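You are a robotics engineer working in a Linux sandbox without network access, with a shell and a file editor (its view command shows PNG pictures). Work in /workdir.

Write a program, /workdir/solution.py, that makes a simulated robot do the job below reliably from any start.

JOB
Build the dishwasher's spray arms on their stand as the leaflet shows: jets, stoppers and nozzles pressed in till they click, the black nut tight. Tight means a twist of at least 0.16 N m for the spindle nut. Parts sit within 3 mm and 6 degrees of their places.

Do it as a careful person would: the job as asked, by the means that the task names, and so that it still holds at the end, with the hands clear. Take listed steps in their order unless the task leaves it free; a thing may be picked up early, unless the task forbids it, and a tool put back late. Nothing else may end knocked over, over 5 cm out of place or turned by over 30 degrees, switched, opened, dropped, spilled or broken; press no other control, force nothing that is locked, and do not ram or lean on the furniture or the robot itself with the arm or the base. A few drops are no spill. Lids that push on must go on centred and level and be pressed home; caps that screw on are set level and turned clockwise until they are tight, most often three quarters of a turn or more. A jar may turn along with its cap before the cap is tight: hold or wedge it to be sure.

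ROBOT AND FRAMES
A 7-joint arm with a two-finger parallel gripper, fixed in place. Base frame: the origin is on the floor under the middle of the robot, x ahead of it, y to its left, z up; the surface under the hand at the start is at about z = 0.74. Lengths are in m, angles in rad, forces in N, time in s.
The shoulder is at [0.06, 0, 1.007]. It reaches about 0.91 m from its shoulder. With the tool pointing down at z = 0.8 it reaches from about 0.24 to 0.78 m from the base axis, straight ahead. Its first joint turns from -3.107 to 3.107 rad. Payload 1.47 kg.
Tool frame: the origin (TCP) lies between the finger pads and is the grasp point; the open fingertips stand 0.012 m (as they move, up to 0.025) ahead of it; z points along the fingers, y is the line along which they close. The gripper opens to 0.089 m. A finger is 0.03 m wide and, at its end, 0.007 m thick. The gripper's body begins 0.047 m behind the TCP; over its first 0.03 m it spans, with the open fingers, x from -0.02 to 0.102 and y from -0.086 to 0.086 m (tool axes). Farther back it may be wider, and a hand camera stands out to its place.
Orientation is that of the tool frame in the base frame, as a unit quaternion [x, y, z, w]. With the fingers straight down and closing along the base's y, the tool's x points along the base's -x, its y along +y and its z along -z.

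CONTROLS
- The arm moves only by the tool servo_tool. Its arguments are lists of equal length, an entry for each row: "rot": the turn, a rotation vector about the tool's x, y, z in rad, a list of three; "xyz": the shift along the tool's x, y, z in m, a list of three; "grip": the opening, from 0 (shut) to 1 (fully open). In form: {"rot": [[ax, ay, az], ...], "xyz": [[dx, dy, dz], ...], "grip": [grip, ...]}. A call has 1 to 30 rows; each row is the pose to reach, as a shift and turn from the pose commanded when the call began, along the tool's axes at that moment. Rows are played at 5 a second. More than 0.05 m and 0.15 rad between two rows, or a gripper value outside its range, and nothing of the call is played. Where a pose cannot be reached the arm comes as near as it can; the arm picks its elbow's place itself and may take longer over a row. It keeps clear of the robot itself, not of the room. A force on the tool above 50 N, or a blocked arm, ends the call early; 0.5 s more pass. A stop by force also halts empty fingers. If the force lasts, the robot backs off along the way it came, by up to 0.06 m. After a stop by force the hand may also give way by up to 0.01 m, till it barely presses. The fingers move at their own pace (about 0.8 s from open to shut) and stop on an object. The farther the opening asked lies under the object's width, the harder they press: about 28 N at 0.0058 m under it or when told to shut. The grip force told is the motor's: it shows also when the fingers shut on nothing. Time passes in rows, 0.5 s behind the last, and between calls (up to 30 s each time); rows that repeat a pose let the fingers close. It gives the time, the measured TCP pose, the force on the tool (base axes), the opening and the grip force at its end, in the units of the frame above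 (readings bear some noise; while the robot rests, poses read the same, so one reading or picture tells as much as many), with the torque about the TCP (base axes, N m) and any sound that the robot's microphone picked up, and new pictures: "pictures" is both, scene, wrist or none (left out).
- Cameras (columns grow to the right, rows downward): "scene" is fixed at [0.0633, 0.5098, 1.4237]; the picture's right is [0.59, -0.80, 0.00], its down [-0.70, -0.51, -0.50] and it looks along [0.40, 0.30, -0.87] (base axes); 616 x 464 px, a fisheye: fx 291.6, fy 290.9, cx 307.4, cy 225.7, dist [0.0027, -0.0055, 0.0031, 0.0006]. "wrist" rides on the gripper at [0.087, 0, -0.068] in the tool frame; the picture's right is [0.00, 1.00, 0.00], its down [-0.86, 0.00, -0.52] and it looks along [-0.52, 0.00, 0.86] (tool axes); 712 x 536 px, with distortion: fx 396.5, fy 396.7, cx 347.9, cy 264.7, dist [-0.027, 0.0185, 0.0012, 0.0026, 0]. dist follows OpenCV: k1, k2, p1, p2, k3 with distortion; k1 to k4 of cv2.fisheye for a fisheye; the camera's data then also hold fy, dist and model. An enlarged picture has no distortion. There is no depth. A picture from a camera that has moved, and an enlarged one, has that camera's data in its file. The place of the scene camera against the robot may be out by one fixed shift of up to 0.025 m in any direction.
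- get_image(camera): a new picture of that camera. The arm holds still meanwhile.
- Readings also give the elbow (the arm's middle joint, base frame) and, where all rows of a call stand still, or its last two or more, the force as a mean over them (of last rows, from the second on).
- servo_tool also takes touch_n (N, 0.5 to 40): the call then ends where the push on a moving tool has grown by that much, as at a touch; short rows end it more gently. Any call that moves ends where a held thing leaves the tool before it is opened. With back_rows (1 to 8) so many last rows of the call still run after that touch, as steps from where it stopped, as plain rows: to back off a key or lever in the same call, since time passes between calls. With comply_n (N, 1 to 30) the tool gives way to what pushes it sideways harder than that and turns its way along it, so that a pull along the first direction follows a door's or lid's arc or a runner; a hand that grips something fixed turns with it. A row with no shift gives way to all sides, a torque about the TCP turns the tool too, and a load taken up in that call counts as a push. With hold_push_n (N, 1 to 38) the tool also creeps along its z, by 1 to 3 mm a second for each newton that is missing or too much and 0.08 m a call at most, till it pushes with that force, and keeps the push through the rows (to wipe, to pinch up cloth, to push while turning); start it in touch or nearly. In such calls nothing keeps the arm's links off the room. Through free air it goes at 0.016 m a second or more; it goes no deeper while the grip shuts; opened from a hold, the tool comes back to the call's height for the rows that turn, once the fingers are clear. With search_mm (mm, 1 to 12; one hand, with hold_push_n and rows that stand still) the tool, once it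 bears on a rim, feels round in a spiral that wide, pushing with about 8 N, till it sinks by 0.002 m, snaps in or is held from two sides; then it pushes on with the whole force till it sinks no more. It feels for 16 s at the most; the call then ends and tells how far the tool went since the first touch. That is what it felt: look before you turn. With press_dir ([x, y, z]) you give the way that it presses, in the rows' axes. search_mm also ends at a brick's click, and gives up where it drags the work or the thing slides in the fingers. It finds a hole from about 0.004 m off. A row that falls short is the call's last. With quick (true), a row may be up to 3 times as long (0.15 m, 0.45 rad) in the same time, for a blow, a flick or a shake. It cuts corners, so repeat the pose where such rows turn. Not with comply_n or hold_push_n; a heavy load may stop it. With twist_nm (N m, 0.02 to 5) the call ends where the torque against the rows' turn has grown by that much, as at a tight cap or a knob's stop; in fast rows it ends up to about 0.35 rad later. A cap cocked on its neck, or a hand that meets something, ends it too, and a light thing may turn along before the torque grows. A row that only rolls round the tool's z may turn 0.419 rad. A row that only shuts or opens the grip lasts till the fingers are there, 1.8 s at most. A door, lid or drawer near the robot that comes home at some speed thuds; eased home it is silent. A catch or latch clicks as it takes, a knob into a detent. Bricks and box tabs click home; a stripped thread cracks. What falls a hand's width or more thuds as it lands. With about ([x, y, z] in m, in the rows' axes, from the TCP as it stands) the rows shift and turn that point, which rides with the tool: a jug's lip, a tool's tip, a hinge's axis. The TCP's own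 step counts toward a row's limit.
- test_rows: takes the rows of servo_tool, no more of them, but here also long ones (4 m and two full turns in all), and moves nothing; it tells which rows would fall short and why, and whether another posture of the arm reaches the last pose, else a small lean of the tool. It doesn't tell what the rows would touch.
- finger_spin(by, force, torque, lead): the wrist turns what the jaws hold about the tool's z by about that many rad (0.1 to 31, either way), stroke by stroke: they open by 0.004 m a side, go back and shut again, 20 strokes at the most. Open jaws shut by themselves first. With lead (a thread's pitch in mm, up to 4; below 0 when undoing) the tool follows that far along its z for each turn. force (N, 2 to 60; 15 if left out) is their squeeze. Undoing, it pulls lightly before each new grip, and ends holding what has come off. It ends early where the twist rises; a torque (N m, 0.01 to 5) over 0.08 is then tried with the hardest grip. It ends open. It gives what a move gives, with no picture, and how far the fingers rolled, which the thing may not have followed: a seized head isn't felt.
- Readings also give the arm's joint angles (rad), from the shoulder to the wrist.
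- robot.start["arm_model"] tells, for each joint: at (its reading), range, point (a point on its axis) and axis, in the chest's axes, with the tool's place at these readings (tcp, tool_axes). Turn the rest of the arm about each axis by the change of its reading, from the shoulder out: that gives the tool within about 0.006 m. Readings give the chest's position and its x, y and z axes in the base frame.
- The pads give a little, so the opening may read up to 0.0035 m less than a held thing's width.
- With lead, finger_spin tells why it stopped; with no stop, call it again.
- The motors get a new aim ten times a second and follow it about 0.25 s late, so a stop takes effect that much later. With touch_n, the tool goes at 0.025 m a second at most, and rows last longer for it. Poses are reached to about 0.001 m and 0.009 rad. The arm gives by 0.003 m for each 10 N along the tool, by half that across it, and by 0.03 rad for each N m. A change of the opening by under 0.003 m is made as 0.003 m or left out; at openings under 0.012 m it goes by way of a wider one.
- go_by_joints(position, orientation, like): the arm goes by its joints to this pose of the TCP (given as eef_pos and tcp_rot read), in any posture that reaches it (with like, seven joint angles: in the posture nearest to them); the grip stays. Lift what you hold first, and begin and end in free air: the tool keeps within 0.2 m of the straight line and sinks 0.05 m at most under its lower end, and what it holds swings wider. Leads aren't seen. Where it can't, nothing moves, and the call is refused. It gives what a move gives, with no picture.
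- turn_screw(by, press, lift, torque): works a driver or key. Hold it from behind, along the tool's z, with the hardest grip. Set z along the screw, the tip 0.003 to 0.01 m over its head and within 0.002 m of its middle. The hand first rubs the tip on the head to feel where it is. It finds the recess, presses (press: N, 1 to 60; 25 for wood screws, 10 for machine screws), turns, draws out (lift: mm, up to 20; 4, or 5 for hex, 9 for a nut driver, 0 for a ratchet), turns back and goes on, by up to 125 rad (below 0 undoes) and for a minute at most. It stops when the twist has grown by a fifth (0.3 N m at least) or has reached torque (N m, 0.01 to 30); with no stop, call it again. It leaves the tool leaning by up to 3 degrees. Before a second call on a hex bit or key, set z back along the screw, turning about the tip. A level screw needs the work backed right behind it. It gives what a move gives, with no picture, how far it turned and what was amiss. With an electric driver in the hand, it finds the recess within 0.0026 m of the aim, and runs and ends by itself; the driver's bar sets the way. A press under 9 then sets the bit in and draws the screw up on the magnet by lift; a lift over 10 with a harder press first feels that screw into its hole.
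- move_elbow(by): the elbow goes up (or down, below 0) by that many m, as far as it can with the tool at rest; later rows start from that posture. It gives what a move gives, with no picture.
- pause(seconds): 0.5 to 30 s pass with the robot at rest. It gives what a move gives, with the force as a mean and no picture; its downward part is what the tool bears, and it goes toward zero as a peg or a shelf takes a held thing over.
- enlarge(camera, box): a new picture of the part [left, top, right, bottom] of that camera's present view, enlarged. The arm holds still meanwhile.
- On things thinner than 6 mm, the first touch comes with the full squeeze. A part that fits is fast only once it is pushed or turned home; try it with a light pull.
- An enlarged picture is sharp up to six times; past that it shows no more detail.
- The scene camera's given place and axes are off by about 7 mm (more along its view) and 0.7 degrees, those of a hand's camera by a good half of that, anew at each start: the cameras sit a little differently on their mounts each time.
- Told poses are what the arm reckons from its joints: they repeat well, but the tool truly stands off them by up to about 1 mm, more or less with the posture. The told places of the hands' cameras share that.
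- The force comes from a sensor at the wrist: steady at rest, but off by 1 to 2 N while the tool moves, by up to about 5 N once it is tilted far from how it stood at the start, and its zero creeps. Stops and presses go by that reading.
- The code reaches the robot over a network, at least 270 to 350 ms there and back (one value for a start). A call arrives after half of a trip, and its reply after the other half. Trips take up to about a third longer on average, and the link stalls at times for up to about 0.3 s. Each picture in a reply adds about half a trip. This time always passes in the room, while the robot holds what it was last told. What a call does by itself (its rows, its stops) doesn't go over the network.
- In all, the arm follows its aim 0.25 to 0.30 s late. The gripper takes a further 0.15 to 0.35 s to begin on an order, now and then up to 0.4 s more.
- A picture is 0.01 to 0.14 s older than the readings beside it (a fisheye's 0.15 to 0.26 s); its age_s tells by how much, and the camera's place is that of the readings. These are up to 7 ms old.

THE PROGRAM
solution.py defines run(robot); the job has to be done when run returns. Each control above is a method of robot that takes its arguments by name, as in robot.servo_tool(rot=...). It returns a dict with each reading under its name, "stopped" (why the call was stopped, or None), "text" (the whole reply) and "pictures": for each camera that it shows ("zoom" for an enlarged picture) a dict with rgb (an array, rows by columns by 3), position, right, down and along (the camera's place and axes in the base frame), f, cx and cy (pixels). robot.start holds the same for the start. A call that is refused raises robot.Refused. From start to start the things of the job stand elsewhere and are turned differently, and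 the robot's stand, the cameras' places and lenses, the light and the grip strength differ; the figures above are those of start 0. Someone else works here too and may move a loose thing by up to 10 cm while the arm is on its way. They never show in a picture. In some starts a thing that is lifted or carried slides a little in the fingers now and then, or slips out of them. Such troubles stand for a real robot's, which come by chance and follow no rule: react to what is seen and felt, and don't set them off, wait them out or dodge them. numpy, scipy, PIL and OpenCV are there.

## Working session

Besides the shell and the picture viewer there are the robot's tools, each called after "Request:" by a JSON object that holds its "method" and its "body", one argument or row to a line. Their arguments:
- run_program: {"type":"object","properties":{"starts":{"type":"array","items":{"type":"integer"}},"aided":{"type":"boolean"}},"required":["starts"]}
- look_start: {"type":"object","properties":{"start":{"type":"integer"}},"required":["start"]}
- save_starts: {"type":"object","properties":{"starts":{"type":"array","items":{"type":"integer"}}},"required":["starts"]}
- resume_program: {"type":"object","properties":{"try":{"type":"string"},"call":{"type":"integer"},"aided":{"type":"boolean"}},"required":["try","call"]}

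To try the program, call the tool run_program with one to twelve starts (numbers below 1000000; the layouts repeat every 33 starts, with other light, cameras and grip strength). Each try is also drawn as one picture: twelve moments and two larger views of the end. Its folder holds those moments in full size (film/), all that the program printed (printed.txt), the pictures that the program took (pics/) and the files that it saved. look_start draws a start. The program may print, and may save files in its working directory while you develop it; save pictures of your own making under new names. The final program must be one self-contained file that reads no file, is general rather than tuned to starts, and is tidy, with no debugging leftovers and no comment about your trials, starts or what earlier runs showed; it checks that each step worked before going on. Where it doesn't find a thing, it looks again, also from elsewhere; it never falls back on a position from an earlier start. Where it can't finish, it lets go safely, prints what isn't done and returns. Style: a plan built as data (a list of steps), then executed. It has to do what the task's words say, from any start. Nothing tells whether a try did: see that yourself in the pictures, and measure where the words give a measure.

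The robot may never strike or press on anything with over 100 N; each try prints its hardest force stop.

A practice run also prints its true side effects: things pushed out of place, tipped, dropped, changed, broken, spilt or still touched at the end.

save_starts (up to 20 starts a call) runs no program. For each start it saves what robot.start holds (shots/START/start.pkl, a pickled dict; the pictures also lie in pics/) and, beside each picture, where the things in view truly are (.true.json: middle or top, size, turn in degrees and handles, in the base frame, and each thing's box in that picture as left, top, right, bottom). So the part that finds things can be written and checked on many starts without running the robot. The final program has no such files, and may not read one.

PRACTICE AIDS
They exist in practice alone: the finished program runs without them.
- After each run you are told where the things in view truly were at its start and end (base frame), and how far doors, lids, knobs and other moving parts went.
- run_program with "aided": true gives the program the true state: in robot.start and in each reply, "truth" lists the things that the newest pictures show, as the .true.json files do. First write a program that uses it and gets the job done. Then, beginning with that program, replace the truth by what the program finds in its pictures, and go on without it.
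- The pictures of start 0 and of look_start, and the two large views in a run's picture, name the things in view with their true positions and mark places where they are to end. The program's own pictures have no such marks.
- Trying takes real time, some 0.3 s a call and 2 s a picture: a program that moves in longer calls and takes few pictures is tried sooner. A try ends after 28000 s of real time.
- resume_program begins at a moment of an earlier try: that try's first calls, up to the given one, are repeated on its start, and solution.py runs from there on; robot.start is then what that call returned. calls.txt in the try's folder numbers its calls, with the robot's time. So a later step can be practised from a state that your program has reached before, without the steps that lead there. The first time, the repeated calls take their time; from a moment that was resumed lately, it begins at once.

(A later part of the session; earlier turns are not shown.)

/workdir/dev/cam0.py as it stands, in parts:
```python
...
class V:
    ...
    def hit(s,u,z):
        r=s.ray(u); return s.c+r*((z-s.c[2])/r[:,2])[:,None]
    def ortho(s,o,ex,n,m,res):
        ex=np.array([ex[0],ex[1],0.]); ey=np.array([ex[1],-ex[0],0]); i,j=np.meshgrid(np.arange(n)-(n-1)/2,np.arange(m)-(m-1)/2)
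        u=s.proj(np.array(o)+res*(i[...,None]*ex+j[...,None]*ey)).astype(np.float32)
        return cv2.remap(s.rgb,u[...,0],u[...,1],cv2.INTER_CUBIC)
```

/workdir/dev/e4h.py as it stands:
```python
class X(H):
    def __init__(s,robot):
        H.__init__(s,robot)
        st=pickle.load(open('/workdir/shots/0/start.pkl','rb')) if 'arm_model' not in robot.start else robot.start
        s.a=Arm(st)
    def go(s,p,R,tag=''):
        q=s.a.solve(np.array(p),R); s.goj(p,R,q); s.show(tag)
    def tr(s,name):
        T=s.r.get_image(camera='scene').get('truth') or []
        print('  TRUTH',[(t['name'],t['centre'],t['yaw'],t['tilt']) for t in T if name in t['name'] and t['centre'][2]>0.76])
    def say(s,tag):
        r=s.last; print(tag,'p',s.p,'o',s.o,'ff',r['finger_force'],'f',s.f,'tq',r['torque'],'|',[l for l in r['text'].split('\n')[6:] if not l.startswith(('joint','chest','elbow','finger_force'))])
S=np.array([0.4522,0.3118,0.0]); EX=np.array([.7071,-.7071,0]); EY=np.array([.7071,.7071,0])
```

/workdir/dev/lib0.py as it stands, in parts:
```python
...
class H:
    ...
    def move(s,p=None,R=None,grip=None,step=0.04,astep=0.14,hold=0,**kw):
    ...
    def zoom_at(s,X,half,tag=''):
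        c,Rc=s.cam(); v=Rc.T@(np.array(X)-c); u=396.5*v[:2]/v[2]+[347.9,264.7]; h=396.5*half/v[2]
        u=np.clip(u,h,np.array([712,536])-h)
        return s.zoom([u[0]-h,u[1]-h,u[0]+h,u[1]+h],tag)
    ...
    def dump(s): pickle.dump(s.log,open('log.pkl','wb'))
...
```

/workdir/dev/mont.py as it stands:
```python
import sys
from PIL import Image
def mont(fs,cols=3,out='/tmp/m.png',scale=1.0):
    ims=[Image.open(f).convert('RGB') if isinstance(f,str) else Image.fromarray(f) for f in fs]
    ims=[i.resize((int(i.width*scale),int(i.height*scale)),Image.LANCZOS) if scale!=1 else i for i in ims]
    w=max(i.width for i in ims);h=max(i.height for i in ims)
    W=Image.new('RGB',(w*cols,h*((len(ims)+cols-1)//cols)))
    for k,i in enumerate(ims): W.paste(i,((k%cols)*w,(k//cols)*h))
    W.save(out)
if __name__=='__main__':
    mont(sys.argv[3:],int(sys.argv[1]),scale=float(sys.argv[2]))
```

View /tmp/m.png

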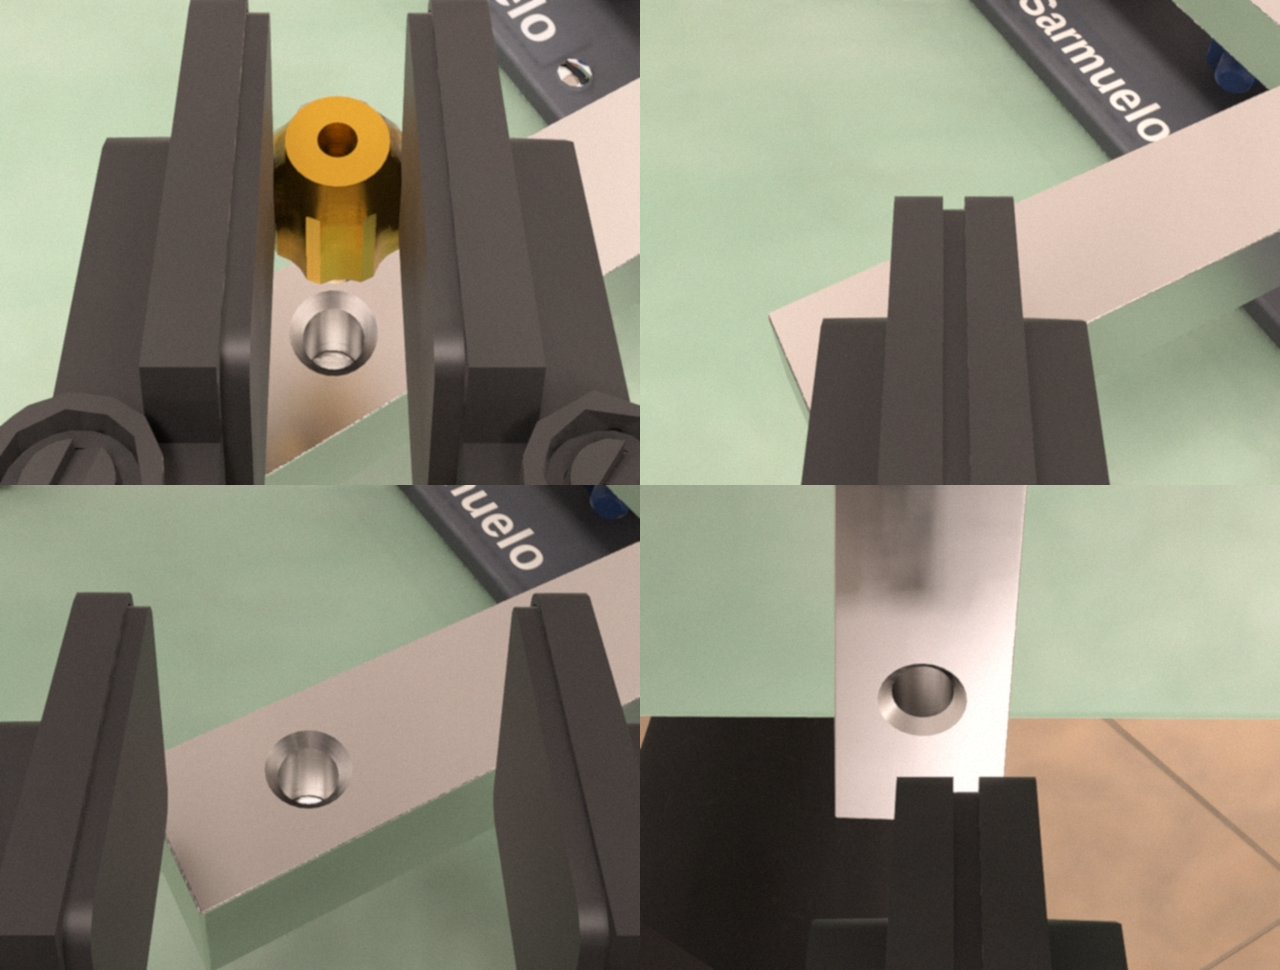

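```bash
cd /workdir/dev; cat > e11.py <<'E'
def run(robot):
    h=X(robot); h.grip=0
    hole=S+[0.0004,-0.0005,0]-0.122*EY+[0,0,0.839]
    h.tr('')
    p0=h.p.copy()
    for k in (8,12,14,16,18,20,22):
        h.move(p0-[0,0,0.001*k],hold=2,step=0.004); h.say(f'z{k}'); h.zoom_at(hole+[0,0,0.01],0.025,'ins'); h.tr('rinse')
    r=robot.enlarge(camera='scene',box=[400,280,500,360]); P=r['pictures']['zoom']; P['tag']='sc'; h.log.append(P)
    h.dump()
E
cat lib0.py kin.py e4h.py e11.py > ../solution.py
```

```text
(no output)
```

Request:
{"method": "resume_program", "body": {
  "try": "016_start0",
  "call": 155,
  "aided": true
}}

```text
start 0: the program ran to its end; ended at 414 s after 23 calls; force stops 0; side effects: wa nozzle1 is still touched; picture: runs/018_start0/film.png
truly, at the start (base frame, m): bearing ring middle [0.57, 0.134, 0.744], turned 30.0 degrees; wash arm middle [0.553, 0.374, 0.749], turned 138.0 degrees; spacer middle [0.778, 0.053, 0.753], turned -165.0 degrees; rinse arm middle [0.358, 0.278, 0.748], turned -39.0 degrees; bearing ring middle [0.676, -0.085, 0.744], turned -159.0 degrees; wash jet middle [0.363, 0.656, 0.749], turned 111.0 degrees; wash jet middle [0.424, 0.636, 0.748], turned 148.0 degrees; wash jet middle [0.481, 0.358, 0.748], turned 26.0 degrees; wash jet middle [0.121, 0.415, 0.748], turned 146.0 degrees; wash jet middle [0.4, 0.37, 0.756], turned -100.0 degrees; wash jet middle [0.419, 0.544, 0.748], turned 75.0 degrees; flush stopper middle [0.208, 0.682, 0.748], turned -154.0 degrees; flush stopper middle [0.383, 0.452, 0.748], turned -178.0 degrees; rinse nozzle middle [0.721, -0.045, 0.747], turned 98.0 degrees; rinse nozzle middle [0.424, 0.099, 0.747], turned -21.0 degrees; rinse nozzle middle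 [0.73, 0.212, 0.747], turned -33.0 degrees
truly, at the end (base frame, m): wash arm middle [0.453, 0.311, 0.788], turned 135.0 degrees; spacer middle [0.453, 0.312, 0.81], turned -136.0 degrees; rinse arm middle [0.453, 0.311, 0.832], turned -138.0 degrees; bearing ring middle [0.452, 0.311, 0.844], turned -117.0 degrees; wash jet middle [0.363, 0.656, 0.749], turned 111.0 degrees; wash jet middle [0.424, 0.636, 0.748], turned 148.0 degrees; wash jet middle [0.481, 0.358, 0.748], turned 26.0 degrees; wash jet middle [0.517, 0.248, 0.801], turned -105.0 degrees; wash jet middle [0.4, 0.37, 0.756], turned -100.0 degrees; wash jet middle [0.419, 0.544, 0.748], turned 75.0 degrees; flush stopper middle [0.208, 0.682, 0.748], turned -154.0 degrees; flush stopper middle [0.383, 0.452, 0.748], turned -178.0 degrees; rinse nozzle middle [0.721, -0.045, 0.747], turned 98.0 degrees; rinse nozzle middle [0.366, 0.225, 0.844], turned -77.0 degrees; rinse nozzle middle [0.765, 0.121, 0.747], turned -88.0 degrees; spindle nut middle [0.452, 0.311, 0.859], turned 143.0 degrees
  TRUTH [('wash arm', [0.453, 0.311, 0.788], 135.0, 0), ('spacer', [0.453, 0.312, 0.81], -134.0, 0), ('rinse arm', [0.453, 0.311, 0.831], -135.0, 0), ('bearing ring', [0.453, 0.311, 0.843], -114.0, 0), ('wash jet', [0.517, 0.248, 0.801], -105.0, 0), ('rinse nozzle', [0.367, 0.226, 0.866], -77.0, 0), ('spindle nut', [0.452, 0.311, 0.858], 143.0, 0)]
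z8 p [0.3722 0.204  0.8758] o 0.0136 ff 28.0 f [-0.3 -0.7 -0.3] tq [-0.03, -0.02, -0.11] | ['opening: 0.0136']
  TRUTH [('rinse arm', [0.453, 0.311, 0.831], -135.0, 0), ('rinse nozzle', [0.367, 0.225, 0.858], -77.0, 0)]
z12 p [0.3722 0.2039 0.8719] o 0.0136 ff 27.6 f [-0.2 -0.6 -0.4] tq [-0.02, -0.02, -0.1] | ['opening: 0.0136']
  TRUTH [('rinse arm', [0.453, 0.311, 0.831], -135.0, 0), ('rinse nozzle', [0.366, 0.225, 0.854], -77.0, 0)]
z14 p [0.3721 0.2038 0.8701] o 0.0136 ff 27.8 f [-0.4 -0.5 -0.5] tq [-0.02, -0.02, -0.11] | ['opening: 0.0136']
  TRUTH [('rinse arm', [0.453, 0.311, 0.831], -135.0, 0), ('rinse nozzle', [0.366, 0.225, 0.852], -77.0, 1)]
z16 p [0.3722 0.2039 0.868 ] o 0.0136 ff 28.0 f [-0.4 -0.7 -0.4] tq [0.0, -0.02, -0.13] | ['opening: 0.0136']
  TRUTH [('rinse arm', [0.453, 0.311, 0.831], -138.0, 0), ('rinse nozzle', [0.366, 0.225, 0.85], -77.0, 1)]
z18 p [0.372  0.2039 0.8659] o 0.0136 ff 28.2 f [-0.4 -0.4 -0.6] tq [0.02, -0.01, -0.12] | ['opening: 0.0136']
  TRUTH [('rinse arm', [0.453, 0.311, 0.831], -138.0, 1), ('rinse nozzle', [0.366, 0.225, 0.848], -77.0, 1)]
z20 p [0.3721 0.2038 0.8637] o 0.0136 ff 27.6 f [-0.3 -0.5 -0.6] tq [0.0, -0.01, -0.1] | ['opening: 0.0136']
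  TRUTH [('rinse arm', [0.453, 0.311, 0.832], -138.0, 3), ('rinse nozzle', [0.366, 0.225, 0.846], -77.0, 1)]
z22 p [0.3721 0.2038 0.8618] o 0.0136 ff 28.4 f [-0.3 -0.5  0.5] tq [0.01, -0.01, -0.12] | ['opening: 0.0136']
  TRUTH [('rinse arm', [0.453, 0.311, 0.832], -138.0, 3), ('rinse nozzle', [0.366, 0.225, 0.844], -77.0, 1)]
```

```bash
cd /workdir; python3 - <<'E'
import pickle,sys
sys.path.insert(0,'dev')
from mont import mont
b=pickle.load(open('runs/018_start0/log.pkl','rb'))
mont([p['rgb'] for p in b],3,scale=0.65)
E
```

```text
(no output)
```

View /tmp/m.png

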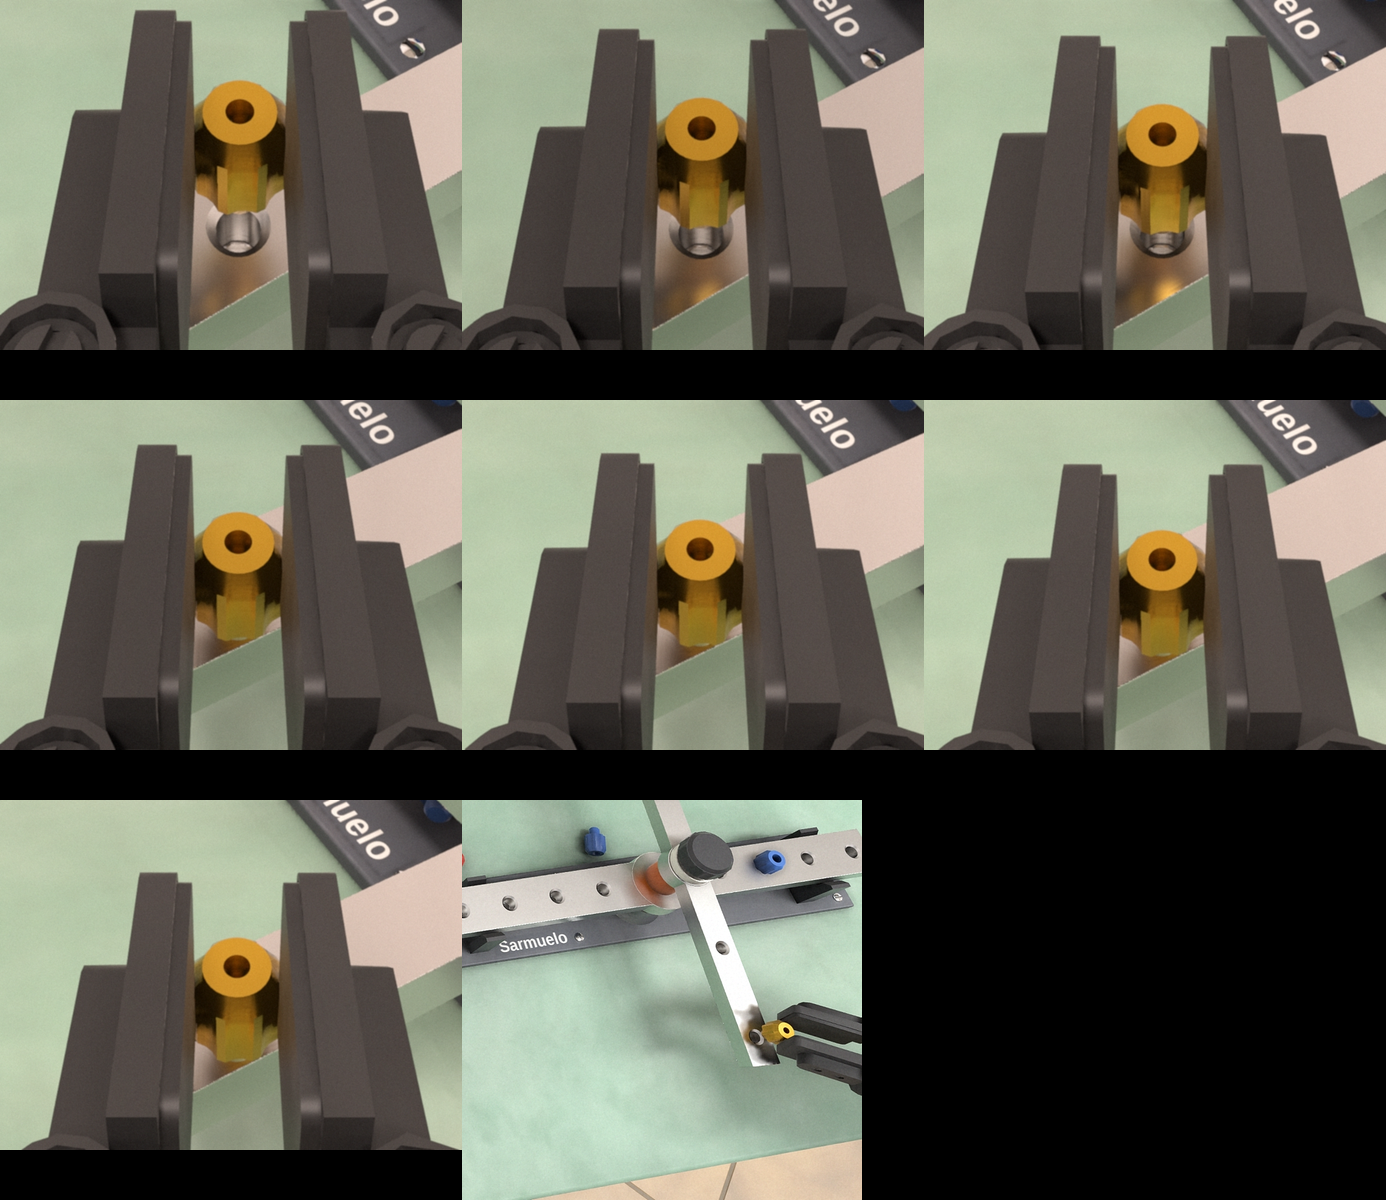

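```bash
cd /workdir/dev; cat > e11.py <<'E'
def run(robot):
    h=X(robot); h.grip=0
    hole=S+[0.0004,-0.0005,0]-0.122*EY+[0,0,0.839]
    h.tr('')
    p0=h.p.copy()
    h.move(p0-[0,0,0.012],hold=2,step=0.004)
    def sc():
        r=robot.enlarge(camera='scene',box=[452,322,482,345]); P=r['pictures']['zoom']; P['tag']='sc'; h.log.append(P)
        print('    ',[(t['name'],t['centre'],t['yaw'],t['tilt']) for t in r['truth'] if 'rinse' in t['name'] and t['centre'][2]>0.76])
    for k in (13,14,14.5,15,15.5,16,16.5,17,18,19,21,23):
        h.move(p0-[0,0,0.001*k],hold=1,step=0.00025); h.say(f'z{k}'); sc()
    h.dump()
E
cat lib0.py kin.py e4h.py e11.py > ../solution.py
```

```text
(no output)
```

Request:
{"method": "resume_program", "body": {
  "try": "016_start0",
  "call": 155,
  "aided": true
}}

```text
start 0: the program ran to its end; ended at 427 s after 26 calls; force stops 0; side effects: wa nozzle1 is still touched; picture: runs/019_start0/film.png
truly, at the start (base frame, m): bearing ring middle [0.57, 0.134, 0.744], turned 30.0 degrees; wash arm middle [0.553, 0.374, 0.749], turned 138.0 degrees; spacer middle [0.778, 0.053, 0.753], turned -165.0 degrees; rinse arm middle [0.358, 0.278, 0.748], turned -39.0 degrees; bearing ring middle [0.676, -0.085, 0.744], turned -159.0 degrees; wash jet middle [0.363, 0.656, 0.749], turned 111.0 degrees; wash jet middle [0.424, 0.636, 0.748], turned 148.0 degrees; wash jet middle [0.481, 0.358, 0.748], turned 26.0 degrees; wash jet middle [0.121, 0.415, 0.748], turned 146.0 degrees; wash jet middle [0.4, 0.37, 0.756], turned -100.0 degrees; wash jet middle [0.419, 0.544, 0.748], turned 75.0 degrees; flush stopper middle [0.208, 0.682, 0.748], turned -154.0 degrees; flush stopper middle [0.383, 0.452, 0.748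], turned -178.0 degrees; rinse nozzle middle [0.721, -0.045, 0.747], turned 98.0 degrees; rinse nozzle middle [0.424, 0.099, 0.747], turned -21.0 degrees; rinse nozzle middle [0.73, 0.212, 0.747], turned -33.0 degrees
truly, at the end (base frame, m): wash arm middle [0.453, 0.311, 0.788], turned 135.0 degrees; spacer middle [0.453, 0.312, 0.81], turned -135.0 degrees; rinse arm middle [0.453, 0.311, 0.832], turned -137.0 degrees; bearing ring middle [0.452, 0.311, 0.844], turned -116.0 degrees; wash jet middle [0.363, 0.656, 0.749], turned 111.0 degrees; wash jet middle [0.424, 0.636, 0.748], turned 148.0 degrees; wash jet middle [0.481, 0.358, 0.748], turned 26.0 degrees; wash jet middle [0.517, 0.248, 0.801], turned -105.0 degrees; wash jet middle [0.4, 0.37, 0.756], turned -100.0 degrees; wash jet middle [0.419, 0.544, 0.748], turned 75.0 degrees; flush stopper middle [0.208, 0.682, 0.748], turned -154.0 degrees; flush stopper middle [0.383, 0.452, 0.748], turned -178.0 degrees; rinse nozzle middle [0.721, -0.045, 0.747], turned 98.0 degrees; rinse nozzle middle [0.367, 0.225, 0.843], turned -77.0 degrees; rinse nozzle middle [0.765, 0.121, 0.747], turned -88.0 degrees; spindle nut middle [0.452, 0.311, 0.859], turned 143.0 degrees
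nse nozzle', [0.367, 0.226, 0.866], -77.0, 0), ('spindle nut', [0.452, 0.311, 0.858], 143.0, 0)]
z13 p [0.3725 0.2039 0.871 ] o 0.0136 ff 27.6 f [-0.3 -0.6 -0.7] tq [0.02, -0.01, -0.11] | []
     [('rinse arm', [0.453, 0.311, 0.831], -135.0, 0), ('rinse nozzle', [0.367, 0.225, 0.853], -77.0, 0)]
z14 p [0.3724 0.2037 0.87  ] o 0.0136 ff 28.0 f [-0.4 -0.7 -0.5] tq [-0.01, -0.02, -0.12] | []
     [('rinse arm', [0.453, 0.311, 0.831], -135.0, 0), ('rinse nozzle', [0.367, 0.225, 0.852], -77.0, 1)]
z14.5 p [0.3725 0.204  0.8688] o 0.0136 ff 27.6 f [-0.3 -0.4 -0.5] tq [-0.01, -0.02, -0.1] | []
     [('rinse arm', [0.453, 0.311, 0.831], -137.0, 0), ('rinse nozzle', [0.367, 0.225, 0.851], -77.0, 1)]
z15 p [0.3725 0.204  0.8688] o 0.0136 ff 28.2 f [-0.2 -0.5 -0.6] tq [0.01, -0.01, -0.1] | []
     [('rinse arm', [0.453, 0.311, 0.831], -137.0, 0), ('rinse nozzle', [0.367, 0.225, 0.851], -77.0, 1)]
z15.5 p [0.3724 0.2038 0.8679] o 0.0136 ff 27.4 f [-0.3 -0.5 -0.4] tq [-0.01, -0.01, -0.09] | []
     [('rinse arm', [0.453, 0.311, 0.831], -137.0, 0), ('rinse nozzle', [0.367, 0.225, 0.85], -77.0, 1)]
z16 p [0.3724 0.2038 0.8679] o 0.0136 ff 28.3 f [-0.3 -0.4 -0.3] tq [-0.03, -0.03, -0.1] | []
     [('rinse arm', [0.453, 0.311, 0.831], -137.0, 0), ('rinse nozzle', [0.367, 0.225, 0.85], -77.0, 1)]
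z16.5 p [0.3724 0.2038 0.8669] o 0.0136 ff 27.6 f [-0.4 -0.6 -0.4] tq [0.0, -0.02, -0.12] | []
     [('rinse arm', [0.453, 0.311, 0.831], -137.0, 1), ('rinse nozzle', [0.367, 0.225, 0.849], -77.0, 1)]
z17 p [0.3723 0.2039 0.8669] o 0.0136 ff 27.6 f [-0.3 -0.6 -0.5] tq [0.02, -0.01, -0.11] | []
     [('rinse arm', [0.453, 0.311, 0.831], -137.0, 1), ('rinse nozzle', [0.367, 0.225, 0.849], -77.0, 1)]
z18 p [0.3724 0.2039 0.866 ] o 0.0136 ff 28.2 f [-0.2 -0.4 -0.7] tq [0.04, 0.0, -0.09] | []
     [('rinse arm', [0.453, 0.311, 0.831], -137.0, 1), ('rinse nozzle', [0.367, 0.225, 0.848], -77.0, 1)]
z19 p [0.3725 0.2038 0.8649] o 0.0136 ff 27.5 f [-0.4 -0.6 -0.4] tq [-0.01, -0.02, -0.12] | []
     [('rinse arm', [0.453, 0.311, 0.831], -137.0, 2), ('rinse nozzle', [0.367, 0.225, 0.847], -77.0, 1)]
z21 p [0.3724 0.2037 0.8628] o 0.0136 ff 27.9 f [-0.4 -0.7 -0.1] tq [-0.01, -0.02, -0.11] | []
     [('rinse arm', [0.453, 0.311, 0.832], -137.0, 3), ('rinse nozzle', [0.367, 0.225, 0.845], -77.0, 1)]
z23 p [0.3724 0.2037 0.8611] o 0.0136 ff 27.6 f [-0.1 -0.4  1.2] tq [0.0, -0.03, -0.11] | []
     [('rinse arm', [0.453, 0.311, 0.832], -137.0, 4), ('rinse nozzle', [0.367, 0.225, 0.843], -77.0, 1)]
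```

```bash
cd /workdir; python3 - <<'E'
import pickle,sys
sys.path.insert(0,'dev')
from mont import mont
b=pickle.load(open('runs/019_start0/log.pkl','rb'))
mont([b[i]['rgb'] for i in (0,1,2,4,8,11)],3,scale=0.7)
E
```

```text
(no output)
```

View /tmp/m.png

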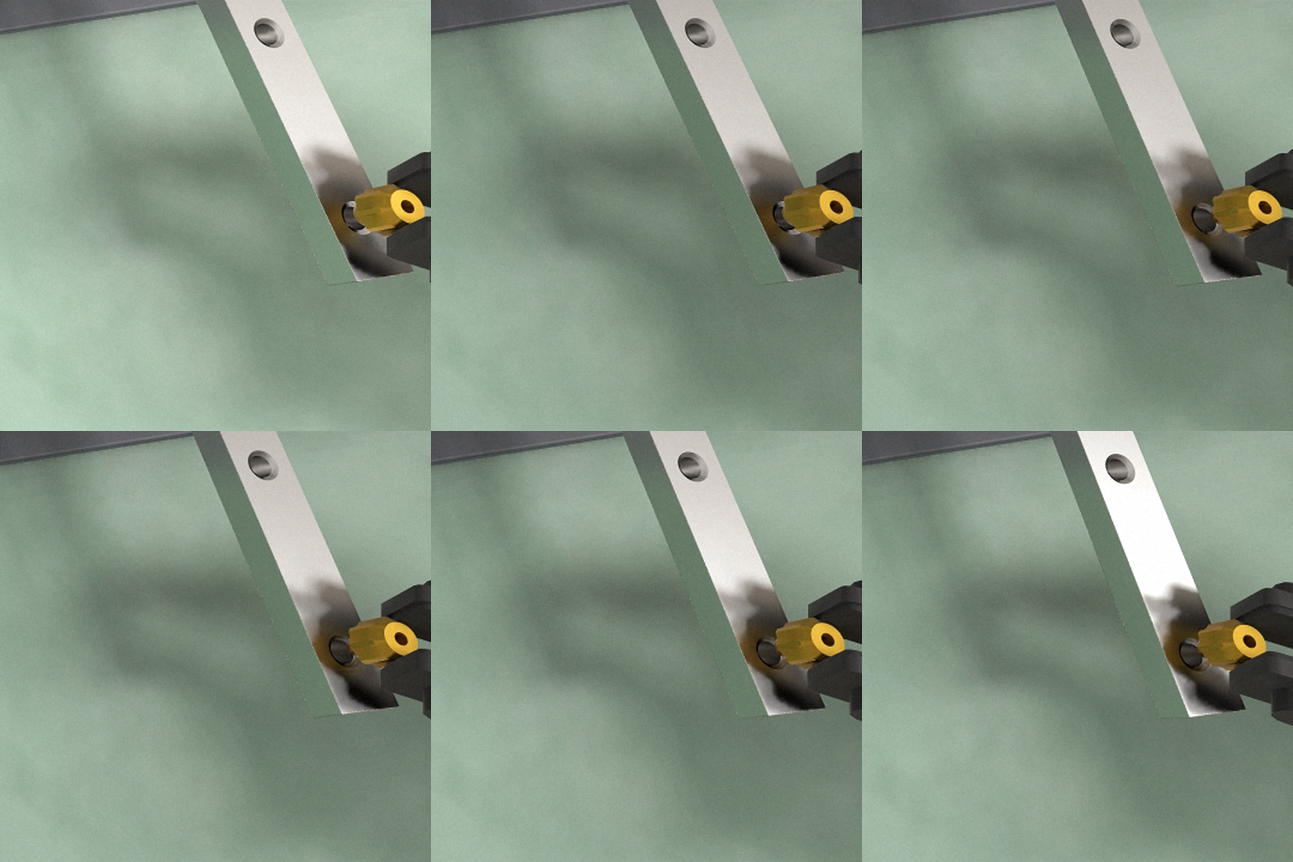

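```bash
cd /workdir/dev; python3 - <<'E'
from cam0 import *
cal=np.load('cal0.npy'); print(cal)
a=pickle.load(open('../runs/016_start0/log.pkl','rb'))
P=a[2]; v=V(P,cal)
im=cv2.resize(P['rgb'][80:460,260:480],None,fx=3,fy=3,interpolation=cv2.INTER_CUBIC); cv2.imwrite('/tmp/m.png',im[...,::-1])
s=1/0.9
for zt in (0.877,0.8775,0.878,0.879): print(zt,v.hit([337*s,140.5*s],zt))
for z in (0.838,0.839,0.840): print(z,v.hit([333*s,333*s],z))
print(v.c,P['f'])
for z in (0.8775,): 
    print('top dia',np.linalg.norm(v.hit([285*s,140.5*s],z)-v.hit([390*s,140.5*s],z)))
print('hole',np.linalg.norm(v.hit([289*s,333*s],.839)-v.hit([377*s,333*s],.839)),np.linalg.norm(v.hit([303*s,335*s],.837)-v.hit([364*s,335*s],.837)))
E
```

```text
[-0.0012 -0.0028 -0.005   0.0074  0.0039 -0.0019]
0.877 [[0.367 0.226 0.877]]
0.8775 [[0.367  0.2257 0.8775]]
0.878 [[0.3671 0.2254 0.878 ]]
0.879 [[0.3673 0.2248 0.879 ]]
0.838 [[0.3669 0.2255 0.838 ]]
0.839 [[0.367  0.2251 0.839 ]]
0.84 [[0.3672 0.2246 0.84  ]]
[0.3846 0.1562 0.9886] 1493.4
top dia 0.010012382916840567
hole 0.010079252620490748 0.007072243747780516
```

```bash
cd /workdir/dev; cat > circ0.py <<'E'
def find_circle(v,X,rad,search,res=0.0001):
    n=int(2*(rad+search+0.001)/res)|1
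    im=v.ortho(X,[1,0],n,n,res).astype(np.float32); im=cv2.GaussianBlur(im,(0,0),1.2)
    gx=cv2.Sobel(im,cv2.CV_32F,1,0); gy=cv2.Sobel(im,cv2.CV_32F,0,1)
    k=np.argmax(gx*gx+gy*gy,2)[...,None]; gx=np.take_along_axis(gx,k,2)[...,0]; gy=np.take_along_axis(gy,k,2)[...,0]
    m=gx*gx+gy*gy+30**2; a=(gx*gx-gy*gy)/m; b=2*gx*gy/m
    r=rad/res; h=int(r+3); i,j=np.meshgrid(np.arange(-h,h+1),np.arange(-h,h+1)); w=np.exp(-(np.hypot(i,j)-r)**2/2); w/=w.sum(); t=np.arctan2(j,i)
    sc=cv2.matchTemplate(a,(w*np.cos(2*t)).astype(np.float32),cv2.TM_CCORR)+cv2.matchTemplate(b,(w*np.sin(2*t)).astype(np.float32),cv2.TM_CCORR)
    y,x=np.unravel_index(sc.argmax(),sc.shape); c=(sc.shape[0]-1)/2
    return np.array(X)+res*np.array([x-c,c-y,0]),sc.max()
E
cat > e11.py <<'E'
CAL=np.array([-0.0012,-0.0028,-0.005,0.0074,0.0039,-0.0019])
def run(robot):
    h=X(robot); h.grip=0
    hole=np.array([0.367,0.2251,0.839]); p0=h.p.copy(); top=np.array([0.367,0.2257,0.8775]); d=top-p0
    def sc():
        r=robot.enlarge(camera='scene',box=[452,322,482,345]); P=r['pictures']['zoom']; P['tag']='sc'; h.log.append(P)
        print('    ',[(t['name'],t['centre'],t['yaw'],t['tilt']) for t in r['truth'] if 'rinse' in t['name'] and t['centre'][2]>0.76])
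    for off in ([0,0],[1,0],[-1,0],[0,1],[0,-1],[2,0],[-2,0]):
        v=V(h.zoom_at(hole+[0,0,0.015],0.025),CAL); hole,s=find_circle(v,hole,0.00505,0.012); top,s2=find_circle(v,h.cp+d,0.005,0.003)
        print('off',off,'hole',hole,s,'top',top,s2)
        p=h.cp+(hole-top)*[1,1,0]+0.001*(off[0]*EX+off[1]*EY)
        h.move(p-[0,0,0.012],step=0.004); h.move(p-[0,0,0.021],step=0.0005,hold=1); h.say('in'); sc()
        h.move(p,step=0.002)
    h.dump()
E
cat lib0.py kin.py cam0.py circ0.py e4h.py e11.py > ../solution.py
```

```text
(no output)
```

Request:
{"method": "resume_program", "body": {
  "try": "016_start0",
  "call": 155,
  "aided": true
}}

```text
start 0: the program ran to its end; ended at 470 s after 35 calls; force stops 0; side effects: wa nozzle1 is still touched; picture: runs/020_start0/film.png
truly, at the start (base frame, m): bearing ring middle [0.57, 0.134, 0.744], turned 30.0 degrees; wash arm middle [0.553, 0.374, 0.749], turned 138.0 degrees; spacer middle [0.778, 0.053, 0.753], turned -165.0 degrees; rinse arm middle [0.358, 0.278, 0.748], turned -39.0 degrees; bearing ring middle [0.676, -0.085, 0.744], turned -159.0 degrees; wash jet middle [0.363, 0.656, 0.749], turned 111.0 degrees; wash jet middle [0.424, 0.636, 0.748], turned 148.0 degrees; wash jet middle [0.481, 0.358, 0.748], turned 26.0 degrees; wash jet middle [0.121, 0.415, 0.748], turned 146.0 degrees; wash jet middle [0.4, 0.37, 0.756], turned -100.0 degrees; wash jet middle [0.419, 0.544, 0.748], turned 75.0 degrees; flush stopper middle [0.208, 0.682, 0.748], turned -154.0 degrees; flush stopper middle [0.383, 0.452, 0.748], turned -178.0 degrees; rinse nozzle middle [0.721, -0.045, 0.747], turned 98.0 degrees; rinse nozzle middle [0.424, 0.099, 0.747], turned -21.0 degrees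; rinse nozzle middle [0.73, 0.212, 0.747], turned -33.0 degrees
truly, at the end (base frame, m): wash arm middle [0.453, 0.311, 0.788], turned 135.0 degrees; spacer middle [0.453, 0.312, 0.81], turned -135.0 degrees; rinse arm middle [0.453, 0.311, 0.831], turned -136.0 degrees; bearing ring middle [0.453, 0.311, 0.843], turned -114.0 degrees; wash jet middle [0.363, 0.656, 0.749], turned 111.0 degrees; wash jet middle [0.424, 0.636, 0.748], turned 148.0 degrees; wash jet middle [0.481, 0.358, 0.748], turned 26.0 degrees; wash jet middle [0.517, 0.248, 0.801], turned -105.0 degrees; wash jet middle [0.4, 0.37, 0.756], turned -100.0 degrees; wash jet middle [0.419, 0.544, 0.748], turned 75.0 degrees; flush stopper middle [0.208, 0.682, 0.748], turned -154.0 degrees; flush stopper middle [0.383, 0.452, 0.748], turned -178.0 degrees; rinse nozzle middle [0.721, -0.045, 0.747], turned 98.0 degrees; rinse nozzle middle [0.363, 0.229, 0.866], turned -76.0 degrees; rinse nozzle middle [0.765, 0.121, 0.747], turned -88.0 degrees; spindle nut middle [0.452, 0.311, 0.858], turned 143.0 degrees
off [0, 0] hole [0.3668 0.2252 0.839 ] 0.6956667 top [0.3668 0.2258 0.8775] 0.9337679
in p [0.3724 0.2037 0.8631] o 0.0136 ff 28.0 f [-0.3 -0.5 -0.3] tq [-0.01, -0.01, -0.1] | []
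     [('rinse arm', [0.453, 0.311, 0.832], -137.0, 3), ('rinse nozzle', [0.366, 0.225, 0.845], -77.0, 1)]
off [1, 0] hole [0.364  0.2281 0.839 ] 0.50958496 top [0.3665 0.2258 0.8775] 0.9291117
in p [0.3703 0.2048 0.8634] o 0.0136 ff 27.9 f [-0.3 -0.6 -0.2] tq [-0.02, -0.02, -0.11] | []
     [('rinse arm', [0.452, 0.311, 0.831], -133.0, 3), ('rinse nozzle', [0.364, 0.227, 0.845], -76.0, 2)]
off [-1, 0] hole [0.3699 0.2224 0.839 ] 0.56229264 top [0.3648 0.2267 0.8775] 0.9369433
in p [0.3747 0.2012 0.8631] o 0.0132 ff 28.0 f [-2.2 -2.5  0.2] tq [-0.05, 0.04, -0.05] | []
     [('rinse arm', [0.453, 0.311, 0.832], -133.0, 3), ('rinse nozzle', [0.369, 0.223, 0.845], -76.0, 2)]
off [0, 1] hole [0.3693 0.2229 0.839 ] 0.711903 top [0.3693 0.2231 0.8775] 0.9024681
in p [0.3755 0.2017 0.8626] o 0.0132 ff 27.6 f [-0.1 -0.5 -0.1] tq [0.03, -0.01, -0.09] | []
     [('rinse arm', [0.453, 0.311, 0.832], -135.0, 3), ('rinse nozzle', [0.37, 0.224, 0.844], -76.0, 4)]
off [0, -1] hole [0.3661 0.2262 0.839 ] 0.30821127 top [0.3696 0.2247 0.8775] 0.7897066
in p [0.3711 0.2029 0.8622] o 0.0132 ff 27.9 f [ 0.  -0.1  0. ] tq [0.01, -0.02, -0.1] | []
     [('rinse arm', [0.453, 0.311, 0.832], -135.0, 3), ('rinse nozzle', [0.365, 0.225, 0.844], -77.0, 1)]
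off [2, 0] hole [0.3655 0.2266 0.839 ] 0.7000251 top [0.3653 0.2259 0.8775] 0.93082285
in p [0.3723 0.202  0.863 ] o 0.0132 ff 27.8 f [-0.7 -1.2 -0.4] tq [0.04, 0.0, -0.13] | []
     [('rinse arm', [0.453, 0.311, 0.832], -135.0, 3), ('rinse nozzle', [0.366, 0.225, 0.845], -76.0, 3)]
off [-2, 0] hole [0.3653 0.2268 0.839 ] 0.5931444 top [0.3672 0.2249 0.8775] 0.9039136
in p [0.3689 0.2058 0.8629] o 0.0132 ff 27.5 f [-0.4 -0.4 -0.4] tq [0.02, -0.01, -0.13] | []
     [('rinse arm', [0.452, 0.311, 0.831], -136.0, 3), ('rinse nozzle', [0.363, 0.229, 0.845], -76.0, 3)]
```

```bash
cd /workdir; cat runs/020_start0/printed.txt | cut -c1-200
```

```text
off [0, 0] hole [0.3668 0.2252 0.839 ] 0.6956667 top [0.3668 0.2258 0.8775] 0.9337679
in p [0.3724 0.2037 0.8631] o 0.0136 ff 28.0 f [-0.3 -0.5 -0.3] tq [-0.01, -0.01, -0.1] | []
     [('rinse arm', [0.453, 0.311, 0.832], -137.0, 3), ('rinse nozzle', [0.366, 0.225, 0.845], -77.0, 1)]
off [1, 0] hole [0.364  0.2281 0.839 ] 0.50958496 top [0.3665 0.2258 0.8775] 0.9291117
in p [0.3703 0.2048 0.8634] o 0.0136 ff 27.9 f [-0.3 -0.6 -0.2] tq [-0.02, -0.02, -0.11] | []
     [('rinse arm', [0.452, 0.311, 0.831], -133.0, 3), ('rinse nozzle', [0.364, 0.227, 0.845], -76.0, 2)]
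off [-1, 0] hole [0.3699 0.2224 0.839 ] 0.56229264 top [0.3648 0.2267 0.8775] 0.9369433
in p [0.3747 0.2012 0.8631] o 0.0132 ff 28.0 f [-2.2 -2.5  0.2] tq [-0.05, 0.04, -0.05] | []
     [('rinse arm', [0.453, 0.311, 0.832], -133.0, 3), ('rinse nozzle', [0.369, 0.223, 0.845], -76.0, 2)]
off [0, 1] hole [0.3693 0.2229 0.839 ] 0.711903 top [0.3693 0.2231 0.8775] 0.9024681
in p [0.3755 0.2017 0.8626] o 0.0132 ff 27.6 f [-0.1 -0.5 -0.1] tq [0.03, -0.01, -0.09] | []
     [('rinse arm', [0.453, 0.311, 0.832], -135.0, 3), ('rinse nozzle', [0.37, 0.224, 0.844], -76.0, 4)]
off [0, -1] hole [0.3661 0.2262 0.839 ] 0.30821127 top [0.3696 0.2247 0.8775] 0.7897066
in p [0.3711 0.2029 0.8622] o 0.0132 ff 27.9 f [ 0.  -0.1  0. ] tq [0.01, -0.02, -0.1] | []
     [('rinse arm', [0.453, 0.311, 0.832], -135.0, 3), ('rinse nozzle', [0.365, 0.225, 0.844], -77.0, 1)]
off [2, 0] hole [0.3655 0.2266 0.839 ] 0.7000251 top [0.3653 0.2259 0.8775] 0.93082285
in p [0.3723 0.202  0.863 ] o 0.0132 ff 27.8 f [-0.7 -1.2 -0.4] tq [0.04, 0.0, -0.13] | []
     [('rinse arm', [0.453, 0.311, 0.832], -135.0, 3), ('rinse nozzle', [0.366, 0.225, 0.845], -76.0, 3)]
off [-2, 0] hole [0.3653 0.2268 0.839 ] 0.5931444 top [0.3672 0.2249 0.8775] 0.9039136
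in p [0.3689 0.2058 0.8629] o 0.0132 ff 27.5 f [-0.4 -0.4 -0.4] tq [0.02, -0.01, -0.13] | []
     [('rinse arm', [0.452, 0.311, 0.831], -136.0, 3), ('rinse nozzle', [0.363, 0.229, 0.845], -76.0, 3)]
```

```bash
cd /workdir; python3 - <<'E'
import pickle,sys
sys.path.insert(0,'dev')
from mont import mont
b=pickle.load(open('runs/020_start0/log.pkl','rb'))
print(b[1]['rgb'].shape)
mont([p['rgb'][200:420,380:] for p in b if p['tag']=='sc'],4,scale=1.4)
E
```

```text
(616, 616, 3)
```

View /tmp/m.png

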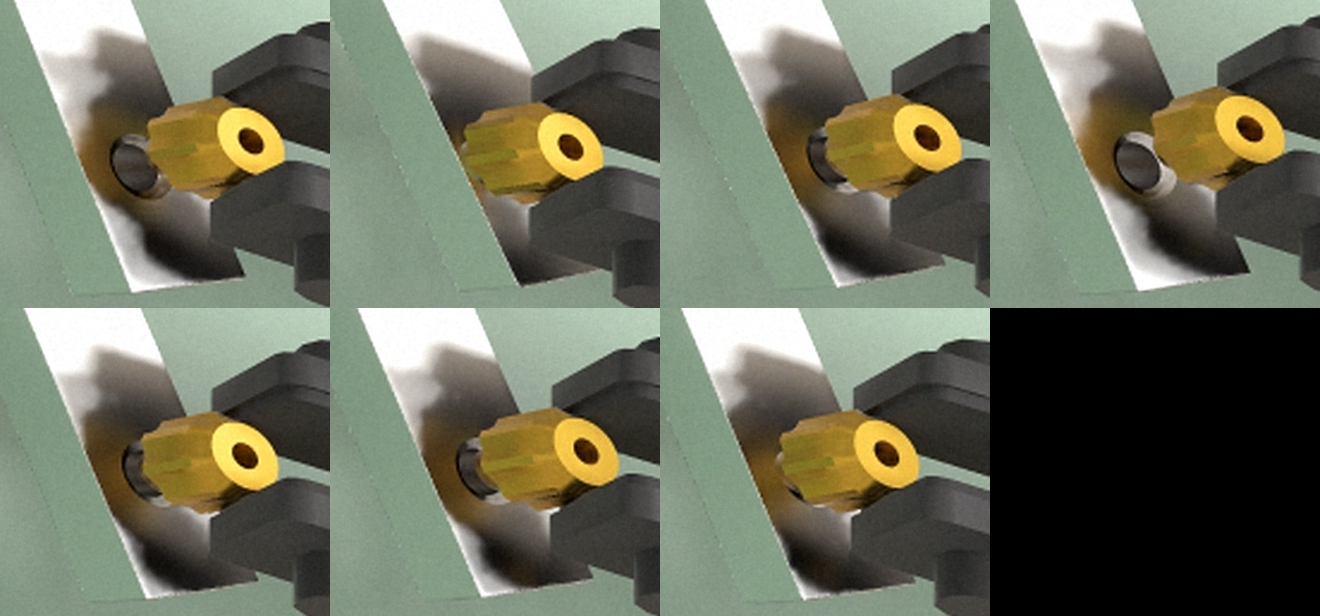

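```bash
cd /workdir/dev; cat > e11.py <<'E'
CAL=np.array([-0.0012,-0.0028,-0.005,0.0074,0.0039,-0.0019])
def run(robot):
    h=X(robot); h.grip=0
    hole=np.array([0.367,0.2251,0.839]); p0=h.p.copy(); top=np.array([0.367,0.2257,0.8775]); d=top-p0
    def sc():
        r=robot.enlarge(camera='scene',box=[452,322,482,345]); P=r['pictures']['zoom']; P['tag']='sc'; h.log.append(P)
        print('    ',[(t['name'],t['centre'],t['yaw'],t['tilt']) for t in r['truth'] if 'rinse' in t['name'] and t['centre'][2]>0.76])
    def say(t): print(t,'p',(h.p-p)@EX*1e3//.1/10,(h.p-p)@EY*1e3//.1/10,(h.p-p)[2]*1e3//.1/10,'f',round(h.f@EX,1),round(h.f@EY,1),h.f[2],h.last.get('heard'),h.last['stopped'])
    for off in ([0,3],[0.7,3],[-0.7,-4]):
        v=V(h.zoom_at(hole+[0,0,0.015],0.025),CAL); hole,s=find_circle(v,hole,0.00505,0.012); top,s2=find_circle(v,h.cp+d,0.005,0.003)
        print('off',off,'hole',hole,s,'top',top,s2)
        p=h.cp+(hole-top)*[1,1,0]; o=0.001*(off[0]*EX+off[1]*EY)
        h.move(p+o-[0,0,0.012],step=0.004); h.move(p+o-[0,0,0.0245],step=0.001,hold=2); say('on'); sc()
        for k in range(1,8):
            o=0.001*(off[0]*EX+(off[1]-np.sign(off[1])*k*0.75)*EY); h.move(p+o-[0,0,0.0245],hold=2); say(f'slide {k}')
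            if h.f[2]<1.2: break
        sc()
        for k in range(26,33,2):
            h.move(p+o-[0,0,0.001*k],hold=2); say(f'push {k}')
            if h.f[2]>7: break
        sc()
        h.move(p+o,step=0.002); h.move(p); say('up')
    h.dump()
E
cat lib0.py kin.py cam0.py circ0.py e4h.py e11.py > ../solution.py
```

```text
(no output)
```

Request:
{"method": "resume_program", "body": {
  "try": "016_start0",
  "call": 155,
  "aided": true
}}

```text
start 0: the program ran to its end; ended at 459 s after 41 calls; force stops 0; side effects: none; picture: runs/021_start0/film.png
truly, at the start (base frame, m): bearing ring middle [0.57, 0.134, 0.744], turned 30.0 degrees; wash arm middle [0.553, 0.374, 0.749], turned 138.0 degrees; spacer middle [0.778, 0.053, 0.753], turned -165.0 degrees; rinse arm middle [0.358, 0.278, 0.748], turned -39.0 degrees; bearing ring middle [0.676, -0.085, 0.744], turned -159.0 degrees; wash jet middle [0.363, 0.656, 0.749], turned 111.0 degrees; wash jet middle [0.424, 0.636, 0.748], turned 148.0 degrees; wash jet middle [0.481, 0.358, 0.748], turned 26.0 degrees; wash jet middle [0.121, 0.415, 0.748], turned 146.0 degrees; wash jet middle [0.4, 0.37, 0.756], turned -100.0 degrees; wash jet middle [0.419, 0.544, 0.748], turned 75.0 degrees; flush stopper middle [0.208, 0.682, 0.748], turned -154.0 degrees; flush stopper middle [0.383, 0.452, 0.748], turned -178.0 degrees; rinse nozzle middle [0.721, -0.045, 0.747], turned 98.0 degrees; rinse nozzle middle [0.424, 0.099, 0.747], turned -21.0 degrees; rinse nozzle middle [0.73, 0.212, 0.747], turned -33.0 degrees
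truly, at the end (base frame, m): wash arm middle [0.453, 0.311, 0.788], turned 135.0 degrees; spacer middle [0.453, 0.312, 0.81], turned -134.0 degrees; rinse arm middle [0.453, 0.312, 0.831], turned -134.0 degrees; bearing ring middle [0.453, 0.312, 0.843], turned -113.0 degrees; wash jet middle [0.363, 0.656, 0.749], turned 111.0 degrees; wash jet middle [0.424, 0.636, 0.748], turned 148.0 degrees; wash jet middle [0.481, 0.358, 0.748], turned 26.0 degrees; wash jet middle [0.517, 0.248, 0.801], turned -105.0 degrees; wash jet middle [0.4, 0.37, 0.756], turned -100.0 degrees; wash jet middle [0.419, 0.544, 0.748], turned 75.0 degrees; flush stopper middle [0.208, 0.682, 0.748], turned -154.0 degrees; flush stopper middle [0.383, 0.452, 0.748], turned -178.0 degrees; rinse nozzle middle [0.721, -0.045, 0.747], turned 98.0 degrees; rinse nozzle middle [0.148, 0.466, 0.751], turned 145.0 degrees; rinse nozzle middle [0.765, 0.121, 0.747], turned -88.0 degrees; spindle nut middle [0.452, 0.311, 0.858], turned 143.0 degrees
off [0, 3] hole [0.3668 0.2252 0.839 ] 0.6956667 top [0.3668 0.2258 0.8775] 0.9337679
on p 0.7 1.9 -23.7 f 0.1 -3.7 2.8 None None
     [('rinse arm', [0.453, 0.311, 0.832], -135.0, 4), ('rinse nozzle', [0.369, 0.226, 0.842], -77.0, 0)]
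slide 1 p -0.1 1.5 -24.1 f 0.1 -2.5 2.2 None None
slide 2 p 0.2 1.0 -24.1 f 0.1 -1.5 0.4 None None
     [('rinse arm', [0.453, 0.311, 0.832], -134.0, 4), ('rinse nozzle', [0.367, 0.225, 0.842], -74.0, 7)]
push 26 p 0.5 0.2 -25.2 f 0.2 -3.6 3.1 None None
push 28 p 0.8 0.5 -26.7 f 0.1 -4.3 5.9 None None
push 30 p 0.7 0.7 -28.3 f 0.0 -4.0 7.5 None None
     [('rinse arm', [0.453, 0.311, 0.832], -134.0, 5), ('rinse nozzle', [0.367, 0.225, 0.838], -74.0, 7)]
up p -0.1 -0.2 -0.4 f 0.3 -0.4 -0.7 None None
off [0.7, 3] hole [0.3673 0.2245 0.839 ] 0.7043228 top [0.3665 0.2269 0.8775] 0.6058149
on p 1.0 1.9 -23.9 f -0.2 -3.6 2.3 None None
     [('rinse arm', [0.452, 0.311, 0.832], -133.0, 4), ('rinse nozzle', [0.369, 0.223, 0.842], -74.0, 8)]
slide 1 p 1.2 1.7 -24.3 f 0.0 -1.4 2.1 None None
slide 2 p 1.1 1.4 -24.1 f 0.1 1.8 1.3 None None
slide 3 p 0.8 1.1 -24.3 f 0.1 2.5 2.1 None None
slide 4 p 0.4 0.1 -24.0 f 0.2 3.0 1.1 None None
     [('rinse arm', [0.452, 0.311, 0.832], -133.0, 4), ('rinse nozzle', [0.368, 0.223, 0.842], -75.0, 5)]
push 26 p 1.1 -0.8 -25.7 f 0.5 -0.1 2.9 None None
push 28 p 0.7 -0.8 -27.1 f 0.0 -0.1 5.1 None None
push 30 p 0.8 -0.6 -28.3 f 0.2 -0.6 7.7 None None
     [('rinse arm', [0.453, 0.311, 0.832], -134.0, 5), ('rinse nozzle', [0.368, 0.223, 0.838], -73.0, 4)]
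up p 1.3 -0.8 -0.7 f 0.1 -0.4 -0.6 None None
off [-0.7, -4] hole [0.3683 0.2231 0.839 ] 0.6952655 top [0.3671 0.2235 0.8775] 0.86291313
on p -0.2 -4.6 -24.9 f 0.3 -0.4 -0.4 None stopped in row 15: the held thing left the tool; the commanded pose is now the measured one
     [('rinse arm', [0.453, 0.311, 0.831], -134.0, 0)]
slide 1 p -1.1 -3.4 -24.9 f 0.1 -0.4 -0.5 None None
     [('rinse arm', [0.453, 0.311, 0.831], -134.0, 0)]
push 26 p -1.0 -3.2 -25.8 f 0.4 -0.5 -0.4 None None
push 28 p -0.8 -3.2 -27.7 f 0.3 -0.4 -0.2 None None
push 30 p -0.9 -3.4 -30.3 f 0.2 -0.5 -0.1 None None
push 32 p -0.8 -3.4 -32.3 f 0.3 -0.8 0.0 None None
     [('rinse arm', [0.453, 0.311, 0.832], -134.0, 3)]
up p 0.2 0.2 0.0 f 0.1 -0.4 -0.6 None None
```

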